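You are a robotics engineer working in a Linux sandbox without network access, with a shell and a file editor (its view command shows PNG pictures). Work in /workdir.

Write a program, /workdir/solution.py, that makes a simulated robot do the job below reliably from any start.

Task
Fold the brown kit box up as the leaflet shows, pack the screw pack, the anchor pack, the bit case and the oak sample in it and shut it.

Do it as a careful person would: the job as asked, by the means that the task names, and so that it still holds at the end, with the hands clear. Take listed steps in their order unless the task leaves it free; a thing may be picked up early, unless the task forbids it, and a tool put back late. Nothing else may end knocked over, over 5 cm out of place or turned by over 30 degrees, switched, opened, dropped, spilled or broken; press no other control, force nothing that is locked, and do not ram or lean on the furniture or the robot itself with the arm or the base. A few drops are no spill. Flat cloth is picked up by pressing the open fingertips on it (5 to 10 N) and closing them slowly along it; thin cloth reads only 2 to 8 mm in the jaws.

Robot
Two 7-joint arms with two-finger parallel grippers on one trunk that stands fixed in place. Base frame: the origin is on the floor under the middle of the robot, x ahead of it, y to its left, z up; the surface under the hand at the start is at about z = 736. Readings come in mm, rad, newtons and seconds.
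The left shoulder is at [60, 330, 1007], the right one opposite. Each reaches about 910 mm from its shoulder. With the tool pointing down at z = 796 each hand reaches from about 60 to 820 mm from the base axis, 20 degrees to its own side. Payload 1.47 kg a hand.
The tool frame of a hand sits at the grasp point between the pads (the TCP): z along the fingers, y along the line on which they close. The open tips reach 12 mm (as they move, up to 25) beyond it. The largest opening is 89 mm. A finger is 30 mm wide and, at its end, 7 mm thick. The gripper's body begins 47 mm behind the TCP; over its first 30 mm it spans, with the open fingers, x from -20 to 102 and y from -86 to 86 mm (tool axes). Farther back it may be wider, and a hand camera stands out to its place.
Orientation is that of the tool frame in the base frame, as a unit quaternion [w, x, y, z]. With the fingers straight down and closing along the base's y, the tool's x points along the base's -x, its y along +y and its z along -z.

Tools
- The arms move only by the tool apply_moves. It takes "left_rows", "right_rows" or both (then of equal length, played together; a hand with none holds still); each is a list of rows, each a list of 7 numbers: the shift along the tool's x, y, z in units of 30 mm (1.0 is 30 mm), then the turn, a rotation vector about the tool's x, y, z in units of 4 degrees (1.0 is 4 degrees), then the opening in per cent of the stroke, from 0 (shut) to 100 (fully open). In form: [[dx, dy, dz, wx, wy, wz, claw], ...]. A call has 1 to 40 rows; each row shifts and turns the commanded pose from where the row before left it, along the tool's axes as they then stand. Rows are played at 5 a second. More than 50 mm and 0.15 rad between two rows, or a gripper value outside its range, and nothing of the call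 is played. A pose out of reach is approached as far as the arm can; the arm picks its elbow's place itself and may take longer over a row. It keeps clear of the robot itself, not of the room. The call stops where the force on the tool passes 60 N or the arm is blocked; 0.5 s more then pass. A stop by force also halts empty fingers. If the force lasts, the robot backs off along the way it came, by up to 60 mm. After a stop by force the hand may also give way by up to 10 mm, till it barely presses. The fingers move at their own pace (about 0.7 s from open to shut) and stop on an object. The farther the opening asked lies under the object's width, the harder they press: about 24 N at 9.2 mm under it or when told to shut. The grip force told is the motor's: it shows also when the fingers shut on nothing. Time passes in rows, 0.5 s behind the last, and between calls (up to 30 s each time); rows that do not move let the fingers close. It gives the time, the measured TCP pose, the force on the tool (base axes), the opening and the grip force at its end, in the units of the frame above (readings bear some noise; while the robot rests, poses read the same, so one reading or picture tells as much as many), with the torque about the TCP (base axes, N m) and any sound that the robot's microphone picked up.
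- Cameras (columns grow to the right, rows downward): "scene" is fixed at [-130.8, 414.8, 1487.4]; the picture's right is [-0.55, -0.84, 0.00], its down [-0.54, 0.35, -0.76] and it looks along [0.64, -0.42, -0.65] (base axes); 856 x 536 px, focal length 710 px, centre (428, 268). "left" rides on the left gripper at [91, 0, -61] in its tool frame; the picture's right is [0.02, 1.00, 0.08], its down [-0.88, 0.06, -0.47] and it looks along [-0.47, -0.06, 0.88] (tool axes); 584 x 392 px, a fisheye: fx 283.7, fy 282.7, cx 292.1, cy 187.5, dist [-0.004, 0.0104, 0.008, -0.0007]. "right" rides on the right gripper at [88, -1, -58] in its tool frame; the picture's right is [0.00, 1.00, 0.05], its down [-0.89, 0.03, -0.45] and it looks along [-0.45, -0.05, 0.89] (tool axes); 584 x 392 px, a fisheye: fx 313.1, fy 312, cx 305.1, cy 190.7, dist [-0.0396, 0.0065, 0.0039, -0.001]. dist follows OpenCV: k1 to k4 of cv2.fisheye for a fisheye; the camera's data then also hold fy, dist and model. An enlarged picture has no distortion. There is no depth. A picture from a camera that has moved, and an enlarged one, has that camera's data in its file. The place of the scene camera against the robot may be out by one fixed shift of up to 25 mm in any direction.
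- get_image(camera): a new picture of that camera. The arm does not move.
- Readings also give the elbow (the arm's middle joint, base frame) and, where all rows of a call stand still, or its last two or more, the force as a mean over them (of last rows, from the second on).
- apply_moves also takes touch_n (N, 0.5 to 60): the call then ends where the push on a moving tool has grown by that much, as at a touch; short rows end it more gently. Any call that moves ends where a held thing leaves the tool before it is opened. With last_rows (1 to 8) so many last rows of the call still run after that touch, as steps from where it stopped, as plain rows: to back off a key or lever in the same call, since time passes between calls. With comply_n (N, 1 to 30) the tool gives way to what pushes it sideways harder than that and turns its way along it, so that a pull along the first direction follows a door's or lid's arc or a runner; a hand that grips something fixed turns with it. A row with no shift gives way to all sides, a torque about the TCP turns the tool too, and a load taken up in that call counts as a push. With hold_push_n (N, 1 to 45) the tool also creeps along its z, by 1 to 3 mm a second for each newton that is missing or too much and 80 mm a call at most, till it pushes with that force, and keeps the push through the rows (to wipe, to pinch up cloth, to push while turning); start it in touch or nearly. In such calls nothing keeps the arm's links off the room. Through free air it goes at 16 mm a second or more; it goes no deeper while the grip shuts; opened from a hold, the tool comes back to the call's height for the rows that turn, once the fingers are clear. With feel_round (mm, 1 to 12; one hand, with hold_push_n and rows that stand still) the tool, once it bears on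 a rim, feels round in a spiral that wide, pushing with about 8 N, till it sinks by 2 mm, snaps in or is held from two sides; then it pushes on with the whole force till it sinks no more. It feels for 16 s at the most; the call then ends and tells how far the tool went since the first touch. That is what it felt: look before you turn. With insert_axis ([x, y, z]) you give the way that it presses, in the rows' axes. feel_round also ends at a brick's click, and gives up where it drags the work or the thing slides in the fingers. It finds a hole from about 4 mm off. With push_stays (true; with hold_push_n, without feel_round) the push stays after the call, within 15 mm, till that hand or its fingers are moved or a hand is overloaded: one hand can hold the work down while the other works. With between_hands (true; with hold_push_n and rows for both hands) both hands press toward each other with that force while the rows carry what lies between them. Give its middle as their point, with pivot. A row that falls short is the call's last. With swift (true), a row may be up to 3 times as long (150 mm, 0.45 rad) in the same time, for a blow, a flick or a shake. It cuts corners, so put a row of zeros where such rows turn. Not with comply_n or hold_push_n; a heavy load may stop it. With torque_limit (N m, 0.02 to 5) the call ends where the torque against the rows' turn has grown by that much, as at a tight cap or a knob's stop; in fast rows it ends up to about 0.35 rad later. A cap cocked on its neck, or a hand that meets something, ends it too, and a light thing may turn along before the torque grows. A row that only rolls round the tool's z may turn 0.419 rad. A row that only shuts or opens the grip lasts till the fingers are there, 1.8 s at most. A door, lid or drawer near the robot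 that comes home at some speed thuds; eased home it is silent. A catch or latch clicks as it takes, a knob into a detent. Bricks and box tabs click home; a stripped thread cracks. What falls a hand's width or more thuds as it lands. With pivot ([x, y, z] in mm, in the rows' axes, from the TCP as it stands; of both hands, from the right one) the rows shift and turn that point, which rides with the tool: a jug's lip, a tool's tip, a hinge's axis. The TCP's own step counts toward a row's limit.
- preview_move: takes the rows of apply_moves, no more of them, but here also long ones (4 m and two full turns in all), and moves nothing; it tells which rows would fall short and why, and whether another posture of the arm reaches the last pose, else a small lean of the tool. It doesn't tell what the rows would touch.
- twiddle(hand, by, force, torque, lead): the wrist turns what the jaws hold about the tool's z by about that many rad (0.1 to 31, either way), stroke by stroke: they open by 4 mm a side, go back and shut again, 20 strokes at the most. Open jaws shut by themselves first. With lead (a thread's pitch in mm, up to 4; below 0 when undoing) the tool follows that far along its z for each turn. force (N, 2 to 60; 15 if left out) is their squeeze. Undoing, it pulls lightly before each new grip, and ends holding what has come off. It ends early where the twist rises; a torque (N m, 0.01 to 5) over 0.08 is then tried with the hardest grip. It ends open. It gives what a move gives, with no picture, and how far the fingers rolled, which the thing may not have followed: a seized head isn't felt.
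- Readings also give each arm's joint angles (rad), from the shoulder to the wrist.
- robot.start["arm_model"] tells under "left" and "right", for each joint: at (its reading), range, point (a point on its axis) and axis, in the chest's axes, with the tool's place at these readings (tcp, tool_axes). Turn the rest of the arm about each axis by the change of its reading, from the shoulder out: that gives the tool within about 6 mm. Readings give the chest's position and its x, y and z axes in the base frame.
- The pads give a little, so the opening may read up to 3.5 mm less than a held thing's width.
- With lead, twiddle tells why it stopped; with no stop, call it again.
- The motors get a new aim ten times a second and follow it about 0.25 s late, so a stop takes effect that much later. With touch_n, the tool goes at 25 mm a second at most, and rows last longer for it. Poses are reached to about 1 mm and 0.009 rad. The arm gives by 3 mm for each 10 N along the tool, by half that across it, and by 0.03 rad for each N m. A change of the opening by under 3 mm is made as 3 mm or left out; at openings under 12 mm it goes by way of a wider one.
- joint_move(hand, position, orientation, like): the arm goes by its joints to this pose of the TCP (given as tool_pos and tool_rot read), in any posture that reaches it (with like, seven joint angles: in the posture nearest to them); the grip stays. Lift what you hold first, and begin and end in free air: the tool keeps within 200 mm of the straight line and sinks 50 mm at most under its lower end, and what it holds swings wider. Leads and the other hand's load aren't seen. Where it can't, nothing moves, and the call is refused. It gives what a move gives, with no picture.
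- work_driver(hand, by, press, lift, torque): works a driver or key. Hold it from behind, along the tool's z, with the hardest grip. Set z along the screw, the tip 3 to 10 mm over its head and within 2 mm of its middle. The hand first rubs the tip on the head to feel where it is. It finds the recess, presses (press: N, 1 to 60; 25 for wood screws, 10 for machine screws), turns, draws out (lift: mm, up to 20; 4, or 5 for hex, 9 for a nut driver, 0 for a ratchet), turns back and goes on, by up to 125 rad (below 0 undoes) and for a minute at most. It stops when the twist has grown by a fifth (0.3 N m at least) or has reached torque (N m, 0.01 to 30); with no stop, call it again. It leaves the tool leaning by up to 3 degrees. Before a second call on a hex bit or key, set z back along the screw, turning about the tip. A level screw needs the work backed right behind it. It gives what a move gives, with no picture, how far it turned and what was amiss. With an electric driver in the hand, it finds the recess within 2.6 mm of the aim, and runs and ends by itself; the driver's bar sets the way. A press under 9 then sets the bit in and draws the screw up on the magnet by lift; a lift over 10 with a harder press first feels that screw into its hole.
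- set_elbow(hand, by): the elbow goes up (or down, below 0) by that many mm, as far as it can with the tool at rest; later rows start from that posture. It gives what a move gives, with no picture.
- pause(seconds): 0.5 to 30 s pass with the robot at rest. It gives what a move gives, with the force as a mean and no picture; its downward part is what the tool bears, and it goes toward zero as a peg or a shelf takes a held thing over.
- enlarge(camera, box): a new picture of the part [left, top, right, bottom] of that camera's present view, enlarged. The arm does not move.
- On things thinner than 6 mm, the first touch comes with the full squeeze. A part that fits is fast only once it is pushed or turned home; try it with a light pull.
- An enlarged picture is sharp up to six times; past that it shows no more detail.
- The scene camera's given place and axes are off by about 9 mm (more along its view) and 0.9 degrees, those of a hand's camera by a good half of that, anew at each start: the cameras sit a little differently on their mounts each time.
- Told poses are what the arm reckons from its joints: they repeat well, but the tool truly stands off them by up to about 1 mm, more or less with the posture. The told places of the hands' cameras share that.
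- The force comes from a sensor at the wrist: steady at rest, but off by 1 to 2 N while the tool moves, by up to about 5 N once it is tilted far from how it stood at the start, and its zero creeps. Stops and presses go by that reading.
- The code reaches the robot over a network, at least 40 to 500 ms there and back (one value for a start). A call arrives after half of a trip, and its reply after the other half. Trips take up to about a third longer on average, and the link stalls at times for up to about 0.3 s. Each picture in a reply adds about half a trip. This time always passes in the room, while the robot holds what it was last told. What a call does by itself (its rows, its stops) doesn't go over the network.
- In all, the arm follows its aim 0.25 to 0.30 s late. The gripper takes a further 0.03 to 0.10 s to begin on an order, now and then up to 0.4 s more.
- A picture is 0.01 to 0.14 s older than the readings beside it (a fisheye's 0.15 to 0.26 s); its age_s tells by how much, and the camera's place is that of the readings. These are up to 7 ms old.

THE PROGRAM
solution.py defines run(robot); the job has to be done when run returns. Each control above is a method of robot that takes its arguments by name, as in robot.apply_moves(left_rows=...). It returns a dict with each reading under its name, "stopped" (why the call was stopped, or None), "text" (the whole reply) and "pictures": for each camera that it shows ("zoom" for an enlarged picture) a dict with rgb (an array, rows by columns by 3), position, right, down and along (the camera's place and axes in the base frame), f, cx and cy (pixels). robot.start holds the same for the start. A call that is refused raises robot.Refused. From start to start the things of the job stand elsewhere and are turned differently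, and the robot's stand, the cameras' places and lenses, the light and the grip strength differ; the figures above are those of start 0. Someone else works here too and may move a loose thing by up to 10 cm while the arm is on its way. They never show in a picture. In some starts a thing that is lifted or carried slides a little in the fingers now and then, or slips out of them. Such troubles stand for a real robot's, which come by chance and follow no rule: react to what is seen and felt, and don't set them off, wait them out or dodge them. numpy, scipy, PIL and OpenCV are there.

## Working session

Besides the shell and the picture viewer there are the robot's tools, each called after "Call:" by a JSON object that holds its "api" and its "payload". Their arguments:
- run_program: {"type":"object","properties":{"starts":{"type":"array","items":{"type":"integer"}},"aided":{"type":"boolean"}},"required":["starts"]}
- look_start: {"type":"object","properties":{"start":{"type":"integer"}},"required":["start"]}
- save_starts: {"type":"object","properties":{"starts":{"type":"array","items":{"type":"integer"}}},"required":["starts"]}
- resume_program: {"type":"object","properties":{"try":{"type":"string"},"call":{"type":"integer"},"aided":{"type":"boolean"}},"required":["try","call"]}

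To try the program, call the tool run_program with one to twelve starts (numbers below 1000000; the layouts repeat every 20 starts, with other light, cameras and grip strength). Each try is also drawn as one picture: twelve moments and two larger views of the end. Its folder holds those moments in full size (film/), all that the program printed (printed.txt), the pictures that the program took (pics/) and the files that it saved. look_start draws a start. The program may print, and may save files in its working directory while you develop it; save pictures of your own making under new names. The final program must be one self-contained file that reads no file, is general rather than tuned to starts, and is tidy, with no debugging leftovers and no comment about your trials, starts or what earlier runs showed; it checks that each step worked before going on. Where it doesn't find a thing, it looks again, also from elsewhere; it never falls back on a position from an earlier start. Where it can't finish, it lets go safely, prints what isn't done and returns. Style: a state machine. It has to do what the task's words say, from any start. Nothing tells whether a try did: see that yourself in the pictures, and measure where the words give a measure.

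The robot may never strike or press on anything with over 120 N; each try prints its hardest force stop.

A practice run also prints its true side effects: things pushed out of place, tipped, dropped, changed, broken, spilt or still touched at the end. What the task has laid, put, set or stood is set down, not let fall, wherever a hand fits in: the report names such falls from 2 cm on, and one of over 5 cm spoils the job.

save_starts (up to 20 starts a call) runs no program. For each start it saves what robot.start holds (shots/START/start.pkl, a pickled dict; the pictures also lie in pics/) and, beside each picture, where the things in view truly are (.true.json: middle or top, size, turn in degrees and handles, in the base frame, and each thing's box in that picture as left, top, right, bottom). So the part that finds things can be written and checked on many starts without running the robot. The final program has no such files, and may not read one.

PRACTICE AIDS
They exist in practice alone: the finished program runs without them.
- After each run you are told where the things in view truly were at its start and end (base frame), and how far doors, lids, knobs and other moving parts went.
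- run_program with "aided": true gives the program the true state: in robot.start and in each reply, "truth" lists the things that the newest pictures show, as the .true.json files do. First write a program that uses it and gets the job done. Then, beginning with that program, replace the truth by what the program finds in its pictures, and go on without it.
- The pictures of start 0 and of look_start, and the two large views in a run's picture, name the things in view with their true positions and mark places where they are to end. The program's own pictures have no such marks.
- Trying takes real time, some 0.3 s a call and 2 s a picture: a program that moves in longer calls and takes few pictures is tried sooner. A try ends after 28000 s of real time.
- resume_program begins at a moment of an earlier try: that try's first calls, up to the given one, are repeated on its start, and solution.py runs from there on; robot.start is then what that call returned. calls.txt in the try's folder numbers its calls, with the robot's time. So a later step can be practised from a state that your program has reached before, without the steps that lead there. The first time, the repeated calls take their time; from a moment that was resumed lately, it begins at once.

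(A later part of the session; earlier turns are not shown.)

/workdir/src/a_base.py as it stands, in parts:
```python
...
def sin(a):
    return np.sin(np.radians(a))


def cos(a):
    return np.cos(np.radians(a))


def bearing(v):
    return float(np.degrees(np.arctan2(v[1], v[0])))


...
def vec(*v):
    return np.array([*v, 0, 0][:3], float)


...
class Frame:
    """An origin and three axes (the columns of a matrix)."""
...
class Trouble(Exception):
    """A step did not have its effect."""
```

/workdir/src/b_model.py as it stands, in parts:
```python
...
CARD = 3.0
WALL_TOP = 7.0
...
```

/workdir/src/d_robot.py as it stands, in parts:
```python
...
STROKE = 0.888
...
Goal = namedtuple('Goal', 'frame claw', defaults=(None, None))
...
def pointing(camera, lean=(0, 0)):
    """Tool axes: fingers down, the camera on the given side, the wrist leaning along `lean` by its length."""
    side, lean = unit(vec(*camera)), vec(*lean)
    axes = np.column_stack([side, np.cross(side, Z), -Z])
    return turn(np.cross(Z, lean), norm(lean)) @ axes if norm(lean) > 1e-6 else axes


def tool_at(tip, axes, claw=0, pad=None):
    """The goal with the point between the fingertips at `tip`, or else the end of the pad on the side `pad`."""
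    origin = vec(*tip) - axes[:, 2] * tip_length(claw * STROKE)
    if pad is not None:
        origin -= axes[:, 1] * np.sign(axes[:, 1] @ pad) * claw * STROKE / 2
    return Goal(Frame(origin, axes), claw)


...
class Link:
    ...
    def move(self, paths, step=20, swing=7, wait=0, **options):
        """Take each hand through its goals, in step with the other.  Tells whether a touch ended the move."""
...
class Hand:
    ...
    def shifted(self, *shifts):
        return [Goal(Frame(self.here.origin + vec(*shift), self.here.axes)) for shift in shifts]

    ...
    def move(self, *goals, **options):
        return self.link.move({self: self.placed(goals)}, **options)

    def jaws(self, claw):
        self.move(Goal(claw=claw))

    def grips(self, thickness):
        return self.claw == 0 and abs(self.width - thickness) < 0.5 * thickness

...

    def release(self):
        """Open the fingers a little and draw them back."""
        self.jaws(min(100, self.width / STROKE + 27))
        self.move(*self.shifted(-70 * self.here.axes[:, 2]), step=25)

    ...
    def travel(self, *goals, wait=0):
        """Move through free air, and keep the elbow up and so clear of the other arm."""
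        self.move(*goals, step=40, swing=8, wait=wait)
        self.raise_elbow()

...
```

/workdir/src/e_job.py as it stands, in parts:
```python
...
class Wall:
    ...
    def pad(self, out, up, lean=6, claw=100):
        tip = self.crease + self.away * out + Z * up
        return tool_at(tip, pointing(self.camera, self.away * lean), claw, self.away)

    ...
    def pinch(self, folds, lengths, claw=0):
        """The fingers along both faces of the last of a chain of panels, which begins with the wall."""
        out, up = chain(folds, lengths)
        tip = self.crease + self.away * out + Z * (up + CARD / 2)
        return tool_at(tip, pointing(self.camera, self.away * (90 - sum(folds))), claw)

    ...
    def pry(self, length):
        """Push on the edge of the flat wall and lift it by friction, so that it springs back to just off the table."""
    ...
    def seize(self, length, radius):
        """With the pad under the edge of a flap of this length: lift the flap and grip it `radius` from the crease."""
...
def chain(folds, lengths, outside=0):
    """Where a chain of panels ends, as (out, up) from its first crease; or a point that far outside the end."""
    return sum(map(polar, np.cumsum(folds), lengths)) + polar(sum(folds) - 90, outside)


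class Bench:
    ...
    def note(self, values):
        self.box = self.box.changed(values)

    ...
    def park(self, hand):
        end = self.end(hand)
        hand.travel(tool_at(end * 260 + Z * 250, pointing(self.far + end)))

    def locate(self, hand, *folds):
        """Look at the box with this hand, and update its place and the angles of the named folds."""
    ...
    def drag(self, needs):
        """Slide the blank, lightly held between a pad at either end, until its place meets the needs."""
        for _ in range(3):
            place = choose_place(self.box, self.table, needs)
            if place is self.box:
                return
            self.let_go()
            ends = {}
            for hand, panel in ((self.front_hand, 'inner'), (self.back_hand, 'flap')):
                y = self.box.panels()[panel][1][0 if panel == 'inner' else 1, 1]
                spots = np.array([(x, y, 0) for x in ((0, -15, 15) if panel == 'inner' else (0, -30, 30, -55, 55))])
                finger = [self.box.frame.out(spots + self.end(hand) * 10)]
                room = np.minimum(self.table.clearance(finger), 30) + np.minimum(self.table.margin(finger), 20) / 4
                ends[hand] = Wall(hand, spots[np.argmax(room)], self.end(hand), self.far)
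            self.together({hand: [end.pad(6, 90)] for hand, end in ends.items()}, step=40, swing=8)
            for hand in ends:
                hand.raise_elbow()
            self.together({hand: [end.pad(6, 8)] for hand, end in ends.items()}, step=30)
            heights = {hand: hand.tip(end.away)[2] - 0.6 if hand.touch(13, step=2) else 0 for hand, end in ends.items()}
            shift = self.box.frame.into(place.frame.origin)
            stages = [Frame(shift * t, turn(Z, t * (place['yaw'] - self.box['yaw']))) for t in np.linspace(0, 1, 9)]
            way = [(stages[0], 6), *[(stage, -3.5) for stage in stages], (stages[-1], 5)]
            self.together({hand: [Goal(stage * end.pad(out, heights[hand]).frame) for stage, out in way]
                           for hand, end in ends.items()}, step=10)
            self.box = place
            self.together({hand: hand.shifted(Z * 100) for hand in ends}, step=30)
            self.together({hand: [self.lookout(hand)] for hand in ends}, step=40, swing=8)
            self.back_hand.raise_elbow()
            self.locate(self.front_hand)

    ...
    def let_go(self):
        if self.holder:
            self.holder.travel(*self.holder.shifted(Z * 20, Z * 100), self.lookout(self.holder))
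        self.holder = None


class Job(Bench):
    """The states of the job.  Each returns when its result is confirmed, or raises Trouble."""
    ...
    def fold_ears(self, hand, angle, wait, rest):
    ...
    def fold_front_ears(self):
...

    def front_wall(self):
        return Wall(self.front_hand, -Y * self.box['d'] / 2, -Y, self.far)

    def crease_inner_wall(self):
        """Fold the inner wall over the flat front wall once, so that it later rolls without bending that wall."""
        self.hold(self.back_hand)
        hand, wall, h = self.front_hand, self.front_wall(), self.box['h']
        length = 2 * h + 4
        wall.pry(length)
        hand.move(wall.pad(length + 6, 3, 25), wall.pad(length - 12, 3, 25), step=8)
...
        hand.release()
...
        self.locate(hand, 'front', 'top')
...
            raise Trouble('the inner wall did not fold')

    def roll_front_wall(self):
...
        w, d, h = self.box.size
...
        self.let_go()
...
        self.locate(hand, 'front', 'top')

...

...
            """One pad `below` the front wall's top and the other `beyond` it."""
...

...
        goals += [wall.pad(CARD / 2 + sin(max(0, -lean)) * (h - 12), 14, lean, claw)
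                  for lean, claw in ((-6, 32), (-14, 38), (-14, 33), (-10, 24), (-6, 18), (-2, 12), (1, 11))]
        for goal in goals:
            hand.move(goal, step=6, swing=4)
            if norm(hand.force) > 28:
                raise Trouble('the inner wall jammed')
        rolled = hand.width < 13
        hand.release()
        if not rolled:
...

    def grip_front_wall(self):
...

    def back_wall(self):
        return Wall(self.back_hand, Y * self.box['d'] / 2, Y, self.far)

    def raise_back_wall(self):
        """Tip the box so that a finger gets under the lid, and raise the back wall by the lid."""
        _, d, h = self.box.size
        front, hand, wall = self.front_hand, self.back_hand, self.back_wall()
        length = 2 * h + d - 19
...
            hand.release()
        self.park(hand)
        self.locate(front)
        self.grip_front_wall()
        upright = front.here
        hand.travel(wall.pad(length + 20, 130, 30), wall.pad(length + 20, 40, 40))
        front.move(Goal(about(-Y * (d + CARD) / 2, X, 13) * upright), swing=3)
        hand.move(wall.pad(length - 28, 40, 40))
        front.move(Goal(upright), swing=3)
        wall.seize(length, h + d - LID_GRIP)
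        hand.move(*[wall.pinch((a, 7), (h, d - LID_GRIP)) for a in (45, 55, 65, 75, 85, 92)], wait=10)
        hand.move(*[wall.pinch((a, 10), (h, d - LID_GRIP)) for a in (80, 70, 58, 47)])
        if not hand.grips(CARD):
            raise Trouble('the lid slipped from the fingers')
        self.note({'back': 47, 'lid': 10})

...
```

```bash
cd /workdir
grep -n "def square_sides" -A75 src/e_job.py | sed -n '1,75p' | cut -c1-60 | head -3
python3 - <<'E'
p='/workdir/src/e_job.py'; s=open(p).read()
a=s.index("    def square_sides(self):"); b=s.index("    def front_wall(self):")
s=s[:a]+s[b:]
s=s.replace("self.fold_ears(self.front_hand, 152, 5, 83)","self.fold_ears(self.front_hand, 140, 0, 74)")
a=s.index("        length, lengths = 2 * h + 4"); b=s.index("        goals += [wall.pad(CARD / 2 + sin(max")
s=s[:a]+'''        length = 2 * h + 4
        wall.pry(length)
        hand.move(wall.pad(length + 6, 3, 25), wall.pad(length - 12, 3, 25), step=8)
        wall.seize(length, h)
        hand.jaws(8)
        twist = [(30, 15, 0), (20, 35, 0), (14, 55, 0), (10, 75, 1), (8, 92, 3), (8, 108, 5)]
        hand.move(*[wall.pinch((a, fold), (h, beyond), 8) for a, fold, beyond in twist], step=8, wait=5)
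        lift = [(15, 85), (30, 65), (45, 52), (60, 45), (70, 42), (55, 50), (42, 50), (30, 50)]
        hand.move(*[wall.pinch(folds, (h, 5), 8) for folds in lift], step=8)
        hand.release()
        self.note({'front': 30, 'top': 52})
        self.locate(hand, 'front', 'top')
        if self.box['top'] < 35:
            raise Trouble('the inner wall did not fold')

    def roll_front_wall(self):
        """Bring the front wall up and the inner wall over the ears, with both side walls held upright; then tuck it in."""
        w, d, h = self.box.size
        hand, wall = self.front_hand, self.front_wall()
        self.let_go()
        self.back_hand.grip_wall(self.far * (w / 2 + 5) + Y * 10 + Z * 22, pointing(Y, Y * 25), CARD)
        self.back_hand.move(*self.back_hand.shifted(-5 * self.far))
        self.note({('side', int(self.far[0])): 90})
        self.locate(hand, 'front', 'top')

        def corner(a, fold, span, drop, swing=0):
            """One fingertip on the inner wall, and the other lower, toward the near side or swung round to the front."""
            out, up = chain((a, fold), (h, h - 6), CARD / 2)
            way, camera = -self.far * cos(swing) - Y * sin(swing), self.far * sin(swing) - Y * cos(swing)
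            tip = -self.far * (w / 2 - 55) - Y * (d / 2 + out + 15) + Z * (up + CARD / 2)
            return tool_at(tip, pointing(camera, way * bearing((span, drop))), np.hypot(span, drop) / STROKE, -way)

        def fork(fold, below, beyond):
            """One pad `below` the front wall's top and the other `beyond` it."""
            return wall.fork(h - below, (90, 90, fold - 90), (h, 6, beyond - 6))

        start = corner(self.box['front'], self.box['top'] - 25, 80, 30)
        hand.travel(Goal(Frame(Z * 50) * start.frame, start.claw), start)
        hand.move(*[corner(a, fold, 80, 30) for a, fold in ((self.box['front'] + 4, 55), (50, 57), (65, 59), (80, 60))], step=12)
        goals = [corner(80, 68, 78, 34), corner(80, 73, 56, 30), corner(82, 85, 55, 22), corner(84, 97, 55, 13),
                 corner(85, 99, 60, 12), corner(85, 99, 60, -3), *[corner(87, 97, 55, -3, swing) for swing in (30, 60, 90)],
                 corner(90, 94, 45, 12, 90), fork(97, 12, h - 15)]
        goals += [fork(fold, below * (h - 11.5) / 38, h - 11.5) for fold, below in ((110, 13), (125, 19), (140, 25), (150, 30), (160, 32))]
'''+s[b:]
a=s.index("    def grip_front_wall(self):"); b=s.index("    def back_wall(self):")
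s=s[:a]+'''    def grip_front_wall(self):
        self.front_hand.grip_wall(vec(0, (WALL_TOP - self.box['d']) / 2, 14), pointing(self.far), WALL_TOP + CARD)

'''+s[b:]
s=s.replace('''        self.let_go()
        self.locate(front)
        self.grip_front_wall()
''','''        if hand.grips(CARD):
            hand.release()
        self.park(hand)
        self.locate(front)
        self.grip_front_wall()
''')
open(p,'w').write(s)
p='/workdir/src/d_robot.py'; s=open(p).read()
s=s.replace('''    def release(self):''','''    def grip_wall(self, tip, axes, thickness):
        """Take hold of an upright wall from above, unless it is held already."""
        if not self.grips(thickness):
            self.travel(tool_at(tip + Z * 95, axes, 50))
            self.move(tool_at(tip, axes, 50), Goal(claw=20), step=25)
            self.jaws(0)
        if not self.grips(thickness):
            raise Trouble('a wall of the box was not gripped')

    def release(self):''')
open(p,'w').write(s)
p='/workdir/src/z_run.py'; s=open(p).read()
s=s.replace("    (Job.square_sides, 'squaring the side walls'),\n","")
open(p,'w').write(s)
E
dev/b from=046_start100:fold_front_ears
```

```text
293:    def square_sides(self):
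294-        """Folding the ears has splayed the side walls; 
295-        self.hold(self.back_hand)
resume runs/046_start100 call 130
```

Call:
{"api": "resume_program", "payload": {"try": "046_start100", "call": 130, "aided": true}}

```text
start 100: the program ran to its end; ended at 397 s after 79 calls; force stops 0; side effects: kit box left side is still touched; picture: runs/051_start100/film.png
truly, at the start (base frame, mm): brown kit box middle [477.0, 32.0, 738.0], turned 141.0 degrees; screw pack middle [778.0, -273.0, 745.0], turned 60.0 degrees; brown kit box inside top [476.0, 31.0, 739.0], turned 141.0 degrees; anchor pack middle [453.0, 421.0, 746.0], turned -161.0 degrees; bit case middle [550.0, 312.0, 746.0], turned 163.0 degrees; oak sample middle [588.0, -276.0, 745.0], turned -9.0 degrees; brown kit box left lid wing middle [439.0, -208.0, 738.0], turned to 0.0 degrees (shut 90.0, open 0.0); brown kit box left back ear middle [513.0, -134.0, 738.0], turned to 0.0 degrees (shut 90.0, open 0.0); brown kit box back wall middle [410.0, -50.0, 738.0], turned to -0.0 degrees (shut 90.0, open 0.0); brown kit box lid middle [346.0, -127.0, 738.0], turned to -0.0 degrees (shut 90.0, open 0.0); brown kit box left side middle [580.0, -53.0, 738.0], turned to 0.0 degrees (shut 90.0, open 0.0); brown kit box lid flap middle [285.0, -202.0, 738.0], turned to 0.0 degrees (shut 90.0, open 0.0); brown kit box right lid wing middle [249.0, -52.0, 738.0], turned to 0.0 degrees (shut 90.0, open 0.0); brown kit box right front ear middle [442.0, 198.0, 738.0], turned to -0.0 degrees (shut 90.0, open 0.0); brown kit box right back ear middle [308.0, 35.0, 738.0], turned to 0.0 degrees (shut 90.0, open 0.0); brown kit box right side middle [374.0, 116.0, 738.0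], turned to 0.0 degrees (shut 90.0, open 0.0)
truly, at the end (base frame, mm): brown kit box middle [500.0, 82.0, 738.0], turned -179.0 degrees; screw pack middle [778.0, -273.0, 745.0], turned 60.0 degrees; brown kit box inside top [500.0, 81.0, 740.0], turned -179.0 degrees; anchor pack middle [453.0, 421.0, 746.0], turned -161.0 degrees; bit case middle [550.0, 312.0, 746.0], turned 163.0 degrees; oak sample middle [611.0, -282.0, 745.0], turned -28.0 degrees; brown kit box left side middle [607.0, 84.0, 765.0], turned to 89.3 degrees (shut 90.0, open 0.0); brown kit box left back ear middle [579.0, 7.0, 765.0], turned to 88.7 degrees (shut 90.0, open 0.0); brown kit box front wall middle [498.0, 188.0, 742.0], turned to 7.8 degrees (shut 90.0, open 0.0); brown kit box wall top middle [498.0, 216.0, 748.0], turned to 46.5 degrees (shut 90.0, open 0.0); brown kit box inner wall middle [498.0, 233.0, 772.0], turned to 0.5 degrees (shut 90.0, open 0.0); brown kit box left front ear middle [577.0, 170.0, 765.0], turned to 69.2 degrees (shut 90.0, open 0.0); brown kit box right front ear middle [415.0, 166.0, 771.0], turned to 72.6 degrees (shut 90.0, open 0.0); brown kit box right side middle [388.0, 81.0, 764.0], turned to 77.1 degrees (shut 90.0, open 0.0); brown kit box back wall middle [502.0, -23.0, 738.0], turned to -0.0 degrees (shut 90.0, open 0.0); brown kit box right back ear middle [418.0, 5.0, 771.0], turned to 88.4 degrees (shut 90.0, open 0.0)
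truly, parts that move: brown kit box left lid wing turns from 90 (shut) to 0 (open) degrees: 0 at the start, 0 to 0 on the way, 0 at the end; brown kit box left back ear turns from 90 (shut) to 0 (open) degrees: 0 at the start, 0 to 88.8 on the way, 88.7 at the end; brown kit box back wall turns from 90 (shut) to 0 (open) degrees: -0 at the start, -0 to -0 on the way, -0 at the end; brown kit box lid turns from 90 (shut) to 0 (open) degrees: -0 at the start, -0 to -0 on the way, 0 at the end; brown kit box left side turns from 90 (shut) to 0 (open) degrees: 0 at the start, 0 to 89.7 on the way, 89.3 at the end; brown kit box lid flap turns from 90 (shut) to 0 (open) degrees: 0 at the start, 0 to 0 on the way, 0 at the end; brown kit box right lid wing turns from 90 (shut) to 0 (open) degrees: 0 at the start, 0 to 0 on the way, 0 at the end; brown kit box right front ear turns from 90 (shut) to 0 (open) degrees: -0 at the start, -0 to 137.3 on the way, 72.6 at the end
```

```bash
cd /workdir && dev/s . . 150 | sed -n '/== crease/,$p' | grep -v "elbow\|get_image\|pry:\|fold_ears\|hold:\|release\|locate\|let_go"
```

```text
== crease_inner_wall call 146 t 288 E[1 -1 -1]0 lbe=89 lfe=70 ls=75 rbe=89 rfe=73 rs=74
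157 crease_inner_wall:6 F [-1.6 -141.1 22.8] f[0 -5 0] w89 fw=11 E[-1 -1 -1]0 
158 seize:3 F [1.3 -120.2 93.7] f[2 -2 -2] w89 fw=37 iw=5 wt=6 E[-1 -1 -1]0 
159 seize:4 F [-0.3 -120.7 36.4] f[0 -1 -2] w13 iw=1 wt=2 E[-1 -1 -1]0 
160 seize:5 F [-0.6 -121.2 36.3] f[1 -3 0] w3 fw=40 wt=0 E[-1 -1 -1]0 
161 crease_inner_wall:8 F [-0.8 -120.5 36.3] f[-1 -2 -3] w7 fw=38 wt=2 E[-1 -1 -1]0 
162 crease_inner_wall:10 F [-1.1 -130.8 15.8] f[-1 -3 4] w7 fw=14 iw=10 wt=91 E[-1 -1 -1]0 
163 crease_inner_wall:12 F [1.7 -126. 31.8] f[2 -3 1] w7 fw=28 iw=0 ls=69 rs=70 wt=54 E[-1 -1 -1]0 
 fit share 0.65 sp 0.45 at [500.3 82.7 181.1] s+=72 s-=73 e++=89 e-+=89 e+-=74 e--=74 front=29 top=45
== roll_front_wall call 167 t 334 E[0 0 -1]-0 fw=28 iw=0 lbe=89 lfe=70 ls=69 rbe=89 rfe=73 rs=70 wt=47
170 grip_wall:3 B [-111.2 8.6 116.6] f[0 0 0] w45 E[0 0 -1]-0 
171 grip_wall:4 B [-110.9 9.2 20.9] f[0 0 0] w18 ls=74 E[1 0 -1]-0 
172 grip_wall:5 B [-110.5 9.6 21.5] f[1 0 0] w3 fw=7 lfe=67 ls=89 E[-5 0 -1]-0 
173 roll_front_wall:6 B [-105.8 10.1 21.8] f[0 0 0] w3 E[0 1 -1]-0 
 fit share 0.41 sp 1.55 at [500.4 91.7 180.9] s+=72 s-=92 e++=89 e-+=89 e+-=74 e--=74 front=15 top=46
 fit share 0.63 sp 0.26 at [500.1 82.4 181.1] s+=71 s-=91 e++=90 e-+=89 e+-=74 e--=74 front=8 top=48
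178 roll_front_wall:22 F [90.7 -188.2 17.1] f[0 0 1] w85 el56 E[0 -1 -1]-0 
180 roll_front_wall:23 F [91.8 -67.5 71.3] f[0 0 0] w85 E[0 0 -1]-0 
181 roll_front_wall:31 F [90. -65.1 63.2] f[0 0 0] w85 el51 E[0 0 -1]-0 
182 roll_front_wall:31 F [79.2 -60.8 62.8] f[1 0 0] w64 el78 rs=90 E[0 0 0]-0 
183 roll_front_wall:31 F [79. -55.5 55.8] f[2 -1 1] w60 E[-1 0 0]-0 
184 roll_front_wall:31 F [78.9 -51.2 49. ] f[1 0 0] w57 E[-1 0 0]-0 
185 roll_front_wall:31 F [81.1 -51.3 47.5] f[0 0 0] w61 rs=85 E[0 0 0]-0 
186 roll_front_wall:31 F [80.5 -50.9 55.5] f[0 1 0] w61 el-87 rs=77 E[0 -1 -1]-0 
187 roll_front_wall:31 F [75. -62.4 54.8] f[0 1 0] w55 el-111 rfe=65 rs=79 E[0 -1 -1]-0 
188 roll_front_wall:31 F [64.5 -73.2 54.9] f[0 1 0] w55 el-137 E[0 -1 -1]-0 
189 roll_front_wall:31 F [52.3 -76.2 55. ] f[0 1 0] w55 el-159 rs=77 E[0 -1 -1]-0 
190 roll_front_wall:31 F [51.2 -69. 47. ] f[0 0 0] w46 el-203 rfe=76 E[0 0 -1]-0 
191 roll_front_wall:31 F [-0.8 -60.8 48. ] f[0 1 0] w43 el-193 rfe=73 E[0 0 -1]-0 
192 roll_front_wall:31 F [0.2 -59.2 42.3] f[0 0 0] w43 el-176 lfe=69 E[0 0 -1]-0 
193 roll_front_wall:31 F [0.1 -61.7 34.8] f[0 0 0] w37 el-172 E[0 0 -1]-0 
194 roll_front_wall:31 F [0.2 -64.5 28.4] f[0 1 0] w32 el-172 E[0 0 -1]-0 
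195 roll_front_wall:31 F [0.3 -66.3 22.7] f[0 1 0] w27 el-179 E[0 0 -1]-0 
196 roll_front_wall:31 F [-0.4 -69.9 21.2] f[0 1 0] w21 el-178 E[0 0 -1]-0 
197 roll_front_wall:31 F [0.3 -71.1 12. ] f[0 1 0] w29 el-162 E[0 0 -1]-0 
198 roll_front_wall:31 F [-0.2 -74.2 10.5] f[0 1 0] w34 el-152 E[0 0 -1]-0 
199 roll_front_wall:31 F [0.4 -76.8 10.1] f[-1 1 0] w30 el-152 E[0 0 0]-0 
200 roll_front_wall:31 F [-0.1 -76.8 12.5] f[0 1 0] w21 el-157 E[0 0 -1]-0 
201 roll_front_wall:31 F [0.5 -76.4 13.5] f[0 1 0] w16 el-162 E[0 0 -1]-0 
202 roll_front_wall:31 F [-0.5 -76.6 12.9] f[0 1 0] w10 el-168 E[0 0 -1]-0 
203 roll_front_wall:31 F [-0.2 -75.9 14.8] f[0 1 0] w10 el-173 E[0 0 -1]-0 
== lock_tabs call 205 t 393 E[0 0 -1]-0 fw=7 iw=0 lbe=89 lfe=69 ls=89 rbe=89 rfe=73 rs=77 wt=47
206 lock_tabs:3 F [0.1 -71.1 65.3] f[0 1 0] w0 el-164 E[0 0 0]-0 
207 lock_tabs:4 F [-0.5 -71.9 45.7] f[0 1 0] w0 el-167 E[0 0 -1]-0 
!! TROUBLE lock_tabs the top of the front wall was not felt
== END call 209 t 396 E[0 0 -1]-0 fw=7 iw=0 lbe=89 lfe=69 ls=89 rbe=89 rfe=73 rs=77 wt=47
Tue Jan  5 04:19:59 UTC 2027
```

```bash
cd /workdir && wc -l src/*.py dev/* 2>/dev/null; cat src/a_base.py src/b_model.py
```

```text
      78 src/a_base.py
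     114 src/b_model.py
     304 src/c_vision.py
     235 src/d_robot.py
     472 src/e_job.py
      35 src/z_run.py
      11 dev/b
      60 dev/back.py
      13 dev/cam.py
      19 dev/e1.py
      26 dev/e2.py
      16 dev/e3.py
      13 dev/e4.py
      12 dev/e5.py
      14 dev/e6.py
       5 dev/e7.py
      15 dev/e8.py
      23 dev/fold.py
      35 dev/front.py
      16 dev/geo.py
      85 dev/hook.py
      29 dev/kin.py
       2 dev/last
      73 dev/lib0.py
      50 dev/lib1.py
      79 dev/lib2.py
    8411 dev/m0.png
    9132 dev/m12.png
    8182 dev/m16.png
    8717 dev/m4.png
    8515 dev/m8.png
       2 dev/mk
       9 dev/mont.py
      17 dev/orth.py
       4 dev/s
       3 dev/show
      31 dev/shut.py
      29 dev/t1.py
      18 dev/t2.py
      17 dev/t3.py
      28 dev/t4.py
      15 dev/t5.py
    4677 dev/v.png
       2 dev/x
   49643 total
"""Fold the kit box, pack the four things in it and shut it.

Lengths are in mm, angles in degrees and forces in N.  The box frame lies on the table under the middle of
the box's floor, with X across the box, Y from the front wall toward the lid and Z up.
"""
import copy
import re
from collections import Counter, namedtuple

import cv2
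import numpy as np
from scipy.spatial.transform import Rotation

X, Y, Z = np.eye(3)


def sin(a):
    return np.sin(np.radians(a))


def cos(a):
    return np.cos(np.radians(a))


def bearing(v):
    return float(np.degrees(np.arctan2(v[1], v[0])))


def wrap(a, period=360):
    return (a + period / 2) % period - period / 2


def vec(*v):
    return np.array([*v, 0, 0][:3], float)


def norm(v):
    return float(np.linalg.norm(v))


def unit(v):
    return np.asarray(v, float) / norm(v)


def turn(axis, angle):
    return cv2.Rodrigues(unit(axis) * np.radians(angle))[0]


class Frame:
    """An origin and three axes (the columns of a matrix)."""

    def __init__(self, origin=(0, 0, 0), axes=None):
        self.origin = np.asarray(origin, float)
        self.axes = np.eye(3) if axes is None else axes

    def out(self, points):
        return np.asarray(points, float) @ self.axes.T + self.origin

    def into(self, points):
        return (np.asarray(points, float) - self.origin) @ self.axes

    def __mul__(self, inner):
        return Frame(self.out(inner.origin), self.axes @ inner.axes)

    def inverse(self):
        return Frame(-self.origin @ self.axes, self.axes.T)


def about(point, axis, angle):
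    """The turn about a line, as a frame."""
    axes = turn(axis, angle)
    return Frame(point - axes @ point, axes)


class Trouble(Exception):
    """A step did not have its effect."""


# ---------------------------------------------------------------- shapes

CARD = 3.0
WALL_TOP = 7.0
SIDES = (1, -1)


def blank_panels(w, d, h):
    """name -> (parent, a point of its crease, direction away from the crease, corners), all in the flat blank."""
    def both_sides(*half):
        return [*half, *[(-x, y) for x, y in half[::-1]]]

    a, b, lid = w / 2, d / 2, d - 10
    top, inner, back = -b - h, -b - h - WALL_TOP, b + h
    flap, wing, foot = h - 9, h - 8.5, inner - h + 3
    tab = [(x * w, foot - y) for x, y in ((0.19, 0), (0.2, 3.3), (0.36, 3.3), (0.37, 0))]
    panels = {
        'floor': (None, (0, 0), Y, both_sides((a, -b), (a, b))),
        'front': ('floor', (0, -b), -Y, both_sides((a + 1.5, top), (a + 1.5, -b))),
        'top': ('front', (0, top), -Y, both_sides((a - 2, inner), (a - 2, top))),
        'inner': ('top', (0, inner), -Y, both_sides(*tab, (a - 5, foot), (a - 2.5, inner))),
        'back': ('floor', (0, b), Y, both_sides((a, b), (a, back))),
        'lid': ('back', (0, back), Y, both_sides((a - 4.5, back), (a - 4.5, back + lid))),
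        'flap': ('lid', (0, back + lid), Y, both_sides((a - 9, back + lid), (a - 21, back + lid + flap))),
    }
    for s in SIDES:
        def mirrored(*corners):
            return [(s * x, y) for x, y in corners]

        panels['side', s] = ('floor', (s * a, 0), s * X, mirrored((a, 3 - b), (a + h, 3 - b), (a + h, b - 3), (a, b - 3)))
        for e, length in ((-1, 0.2 * w + 19), (1, h + 7)):
            ear = ((3, 0), (h - 2, 0), (h - 2, length - 21), (h - 12, length), (3, length))
            panels['ear', s, e] = (('side', s), (0, e * (b - 3)), e * Y,
                                   mirrored(*[(a + x, e * (b - 3 + y)) for x, y in ear]))
        edge = ((5, 0), (8, 0.2), (14, 0.425), (30, 0.75), (52, 1), (lid - 21, 1), (lid - 7, 0))
        panels['wing', s] = ('lid', (s * (a - 4.5), 0), s * X, mirrored(*[(a - 4.5 + x * wing, back + y) for y, x in edge]))
    return panels


class Shape:
    """Flat panels whose place and size are given by named values.  `hue` is the colour axis that sets it off."""
    thickness, hue = CARD, vec(1, 0, -1)

    def __init__(self, values):
        self.values = dict(values)

    def __getitem__(self, name):
        return self.values.get(name, 0.0)

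    def changed(self, values):
        other = copy.copy(self)
        other.values = {**self.values, **values}
        return other

    @property
    def frame(self):
        return Frame((self['x'], self['y'], self['z']), turn(Z, self['yaw']))

    def panels(self):
        """name -> (the panel's frame in the room, its corners on its middle plane in that frame)."""
        raise NotImplementedError

    def edges(self):
        """Start, end and half thickness (as a vector) of every edge of every panel, in the room."""
        rows = []
        for frame, corners in self.panels().values():
            points = frame.out(corners)
            rows += [(p, points[i - 1], frame.axes[:, 2] * self.thickness / 2) for i, p in enumerate(points)]
        return np.array(rows)

    def faces(self):
        return [frame.out(corners + Z * self.thickness * z) for frame, corners in self.panels().values()
                for z in (-0.5, 0, 0.5)]


class Box(Shape):
    """The kit box: x, y, z, yaw, its size w, d, h, and each panel's fold angle under the panel's name."""

    @property
    def size(self):
        return self['w'], self['d'], self['h']

    def panels(self):
        placed = {}
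        for name, (parent, crease, away, corners) in blank_panels(*self.size).items():
            frame = placed[parent][0] if parent else self.frame
            if self[name]:
                frame = frame * about(vec(*crease, CARD / 2), vec(away[1], -away[0]), self[name])
            placed[name] = frame, np.array([(x, y, CARD / 2) for x, y in corners])
        return placed


# name -> (usual length, usual width, colour axis, range of its hue's bearing from the table's hue)
THINGS = {
    'screw pack': (78, 50, vec(0.5, 0.5, -1), (68, 110)),
    'anchor pack': (66, 44, vec(-1, 0, 1), (-180, -95)),
    'bit case': (112, 28, vec(1, -0.5, -0.5), (-15, 33)),
    'oak sample': (70, 44, vec(1, 0, -1), (33, 68)),
}


class Thing(Shape):
    """One of the things to pack: a block at x, y, z with its length along yaw."""
    thickness = 18.0

    def __init__(self, name, values):
        super().__init__(values)
        self.name, self.hue = name, THINGS[name][2]

    def panels(self):
        half = vec(self['length'], self['width'], self.thickness) / 2
        return {self.name: (self.frame, half * [(1, 1, 1), (-1, 1, 1), (-1, -1, 1), (1, -1, 1)])}
```

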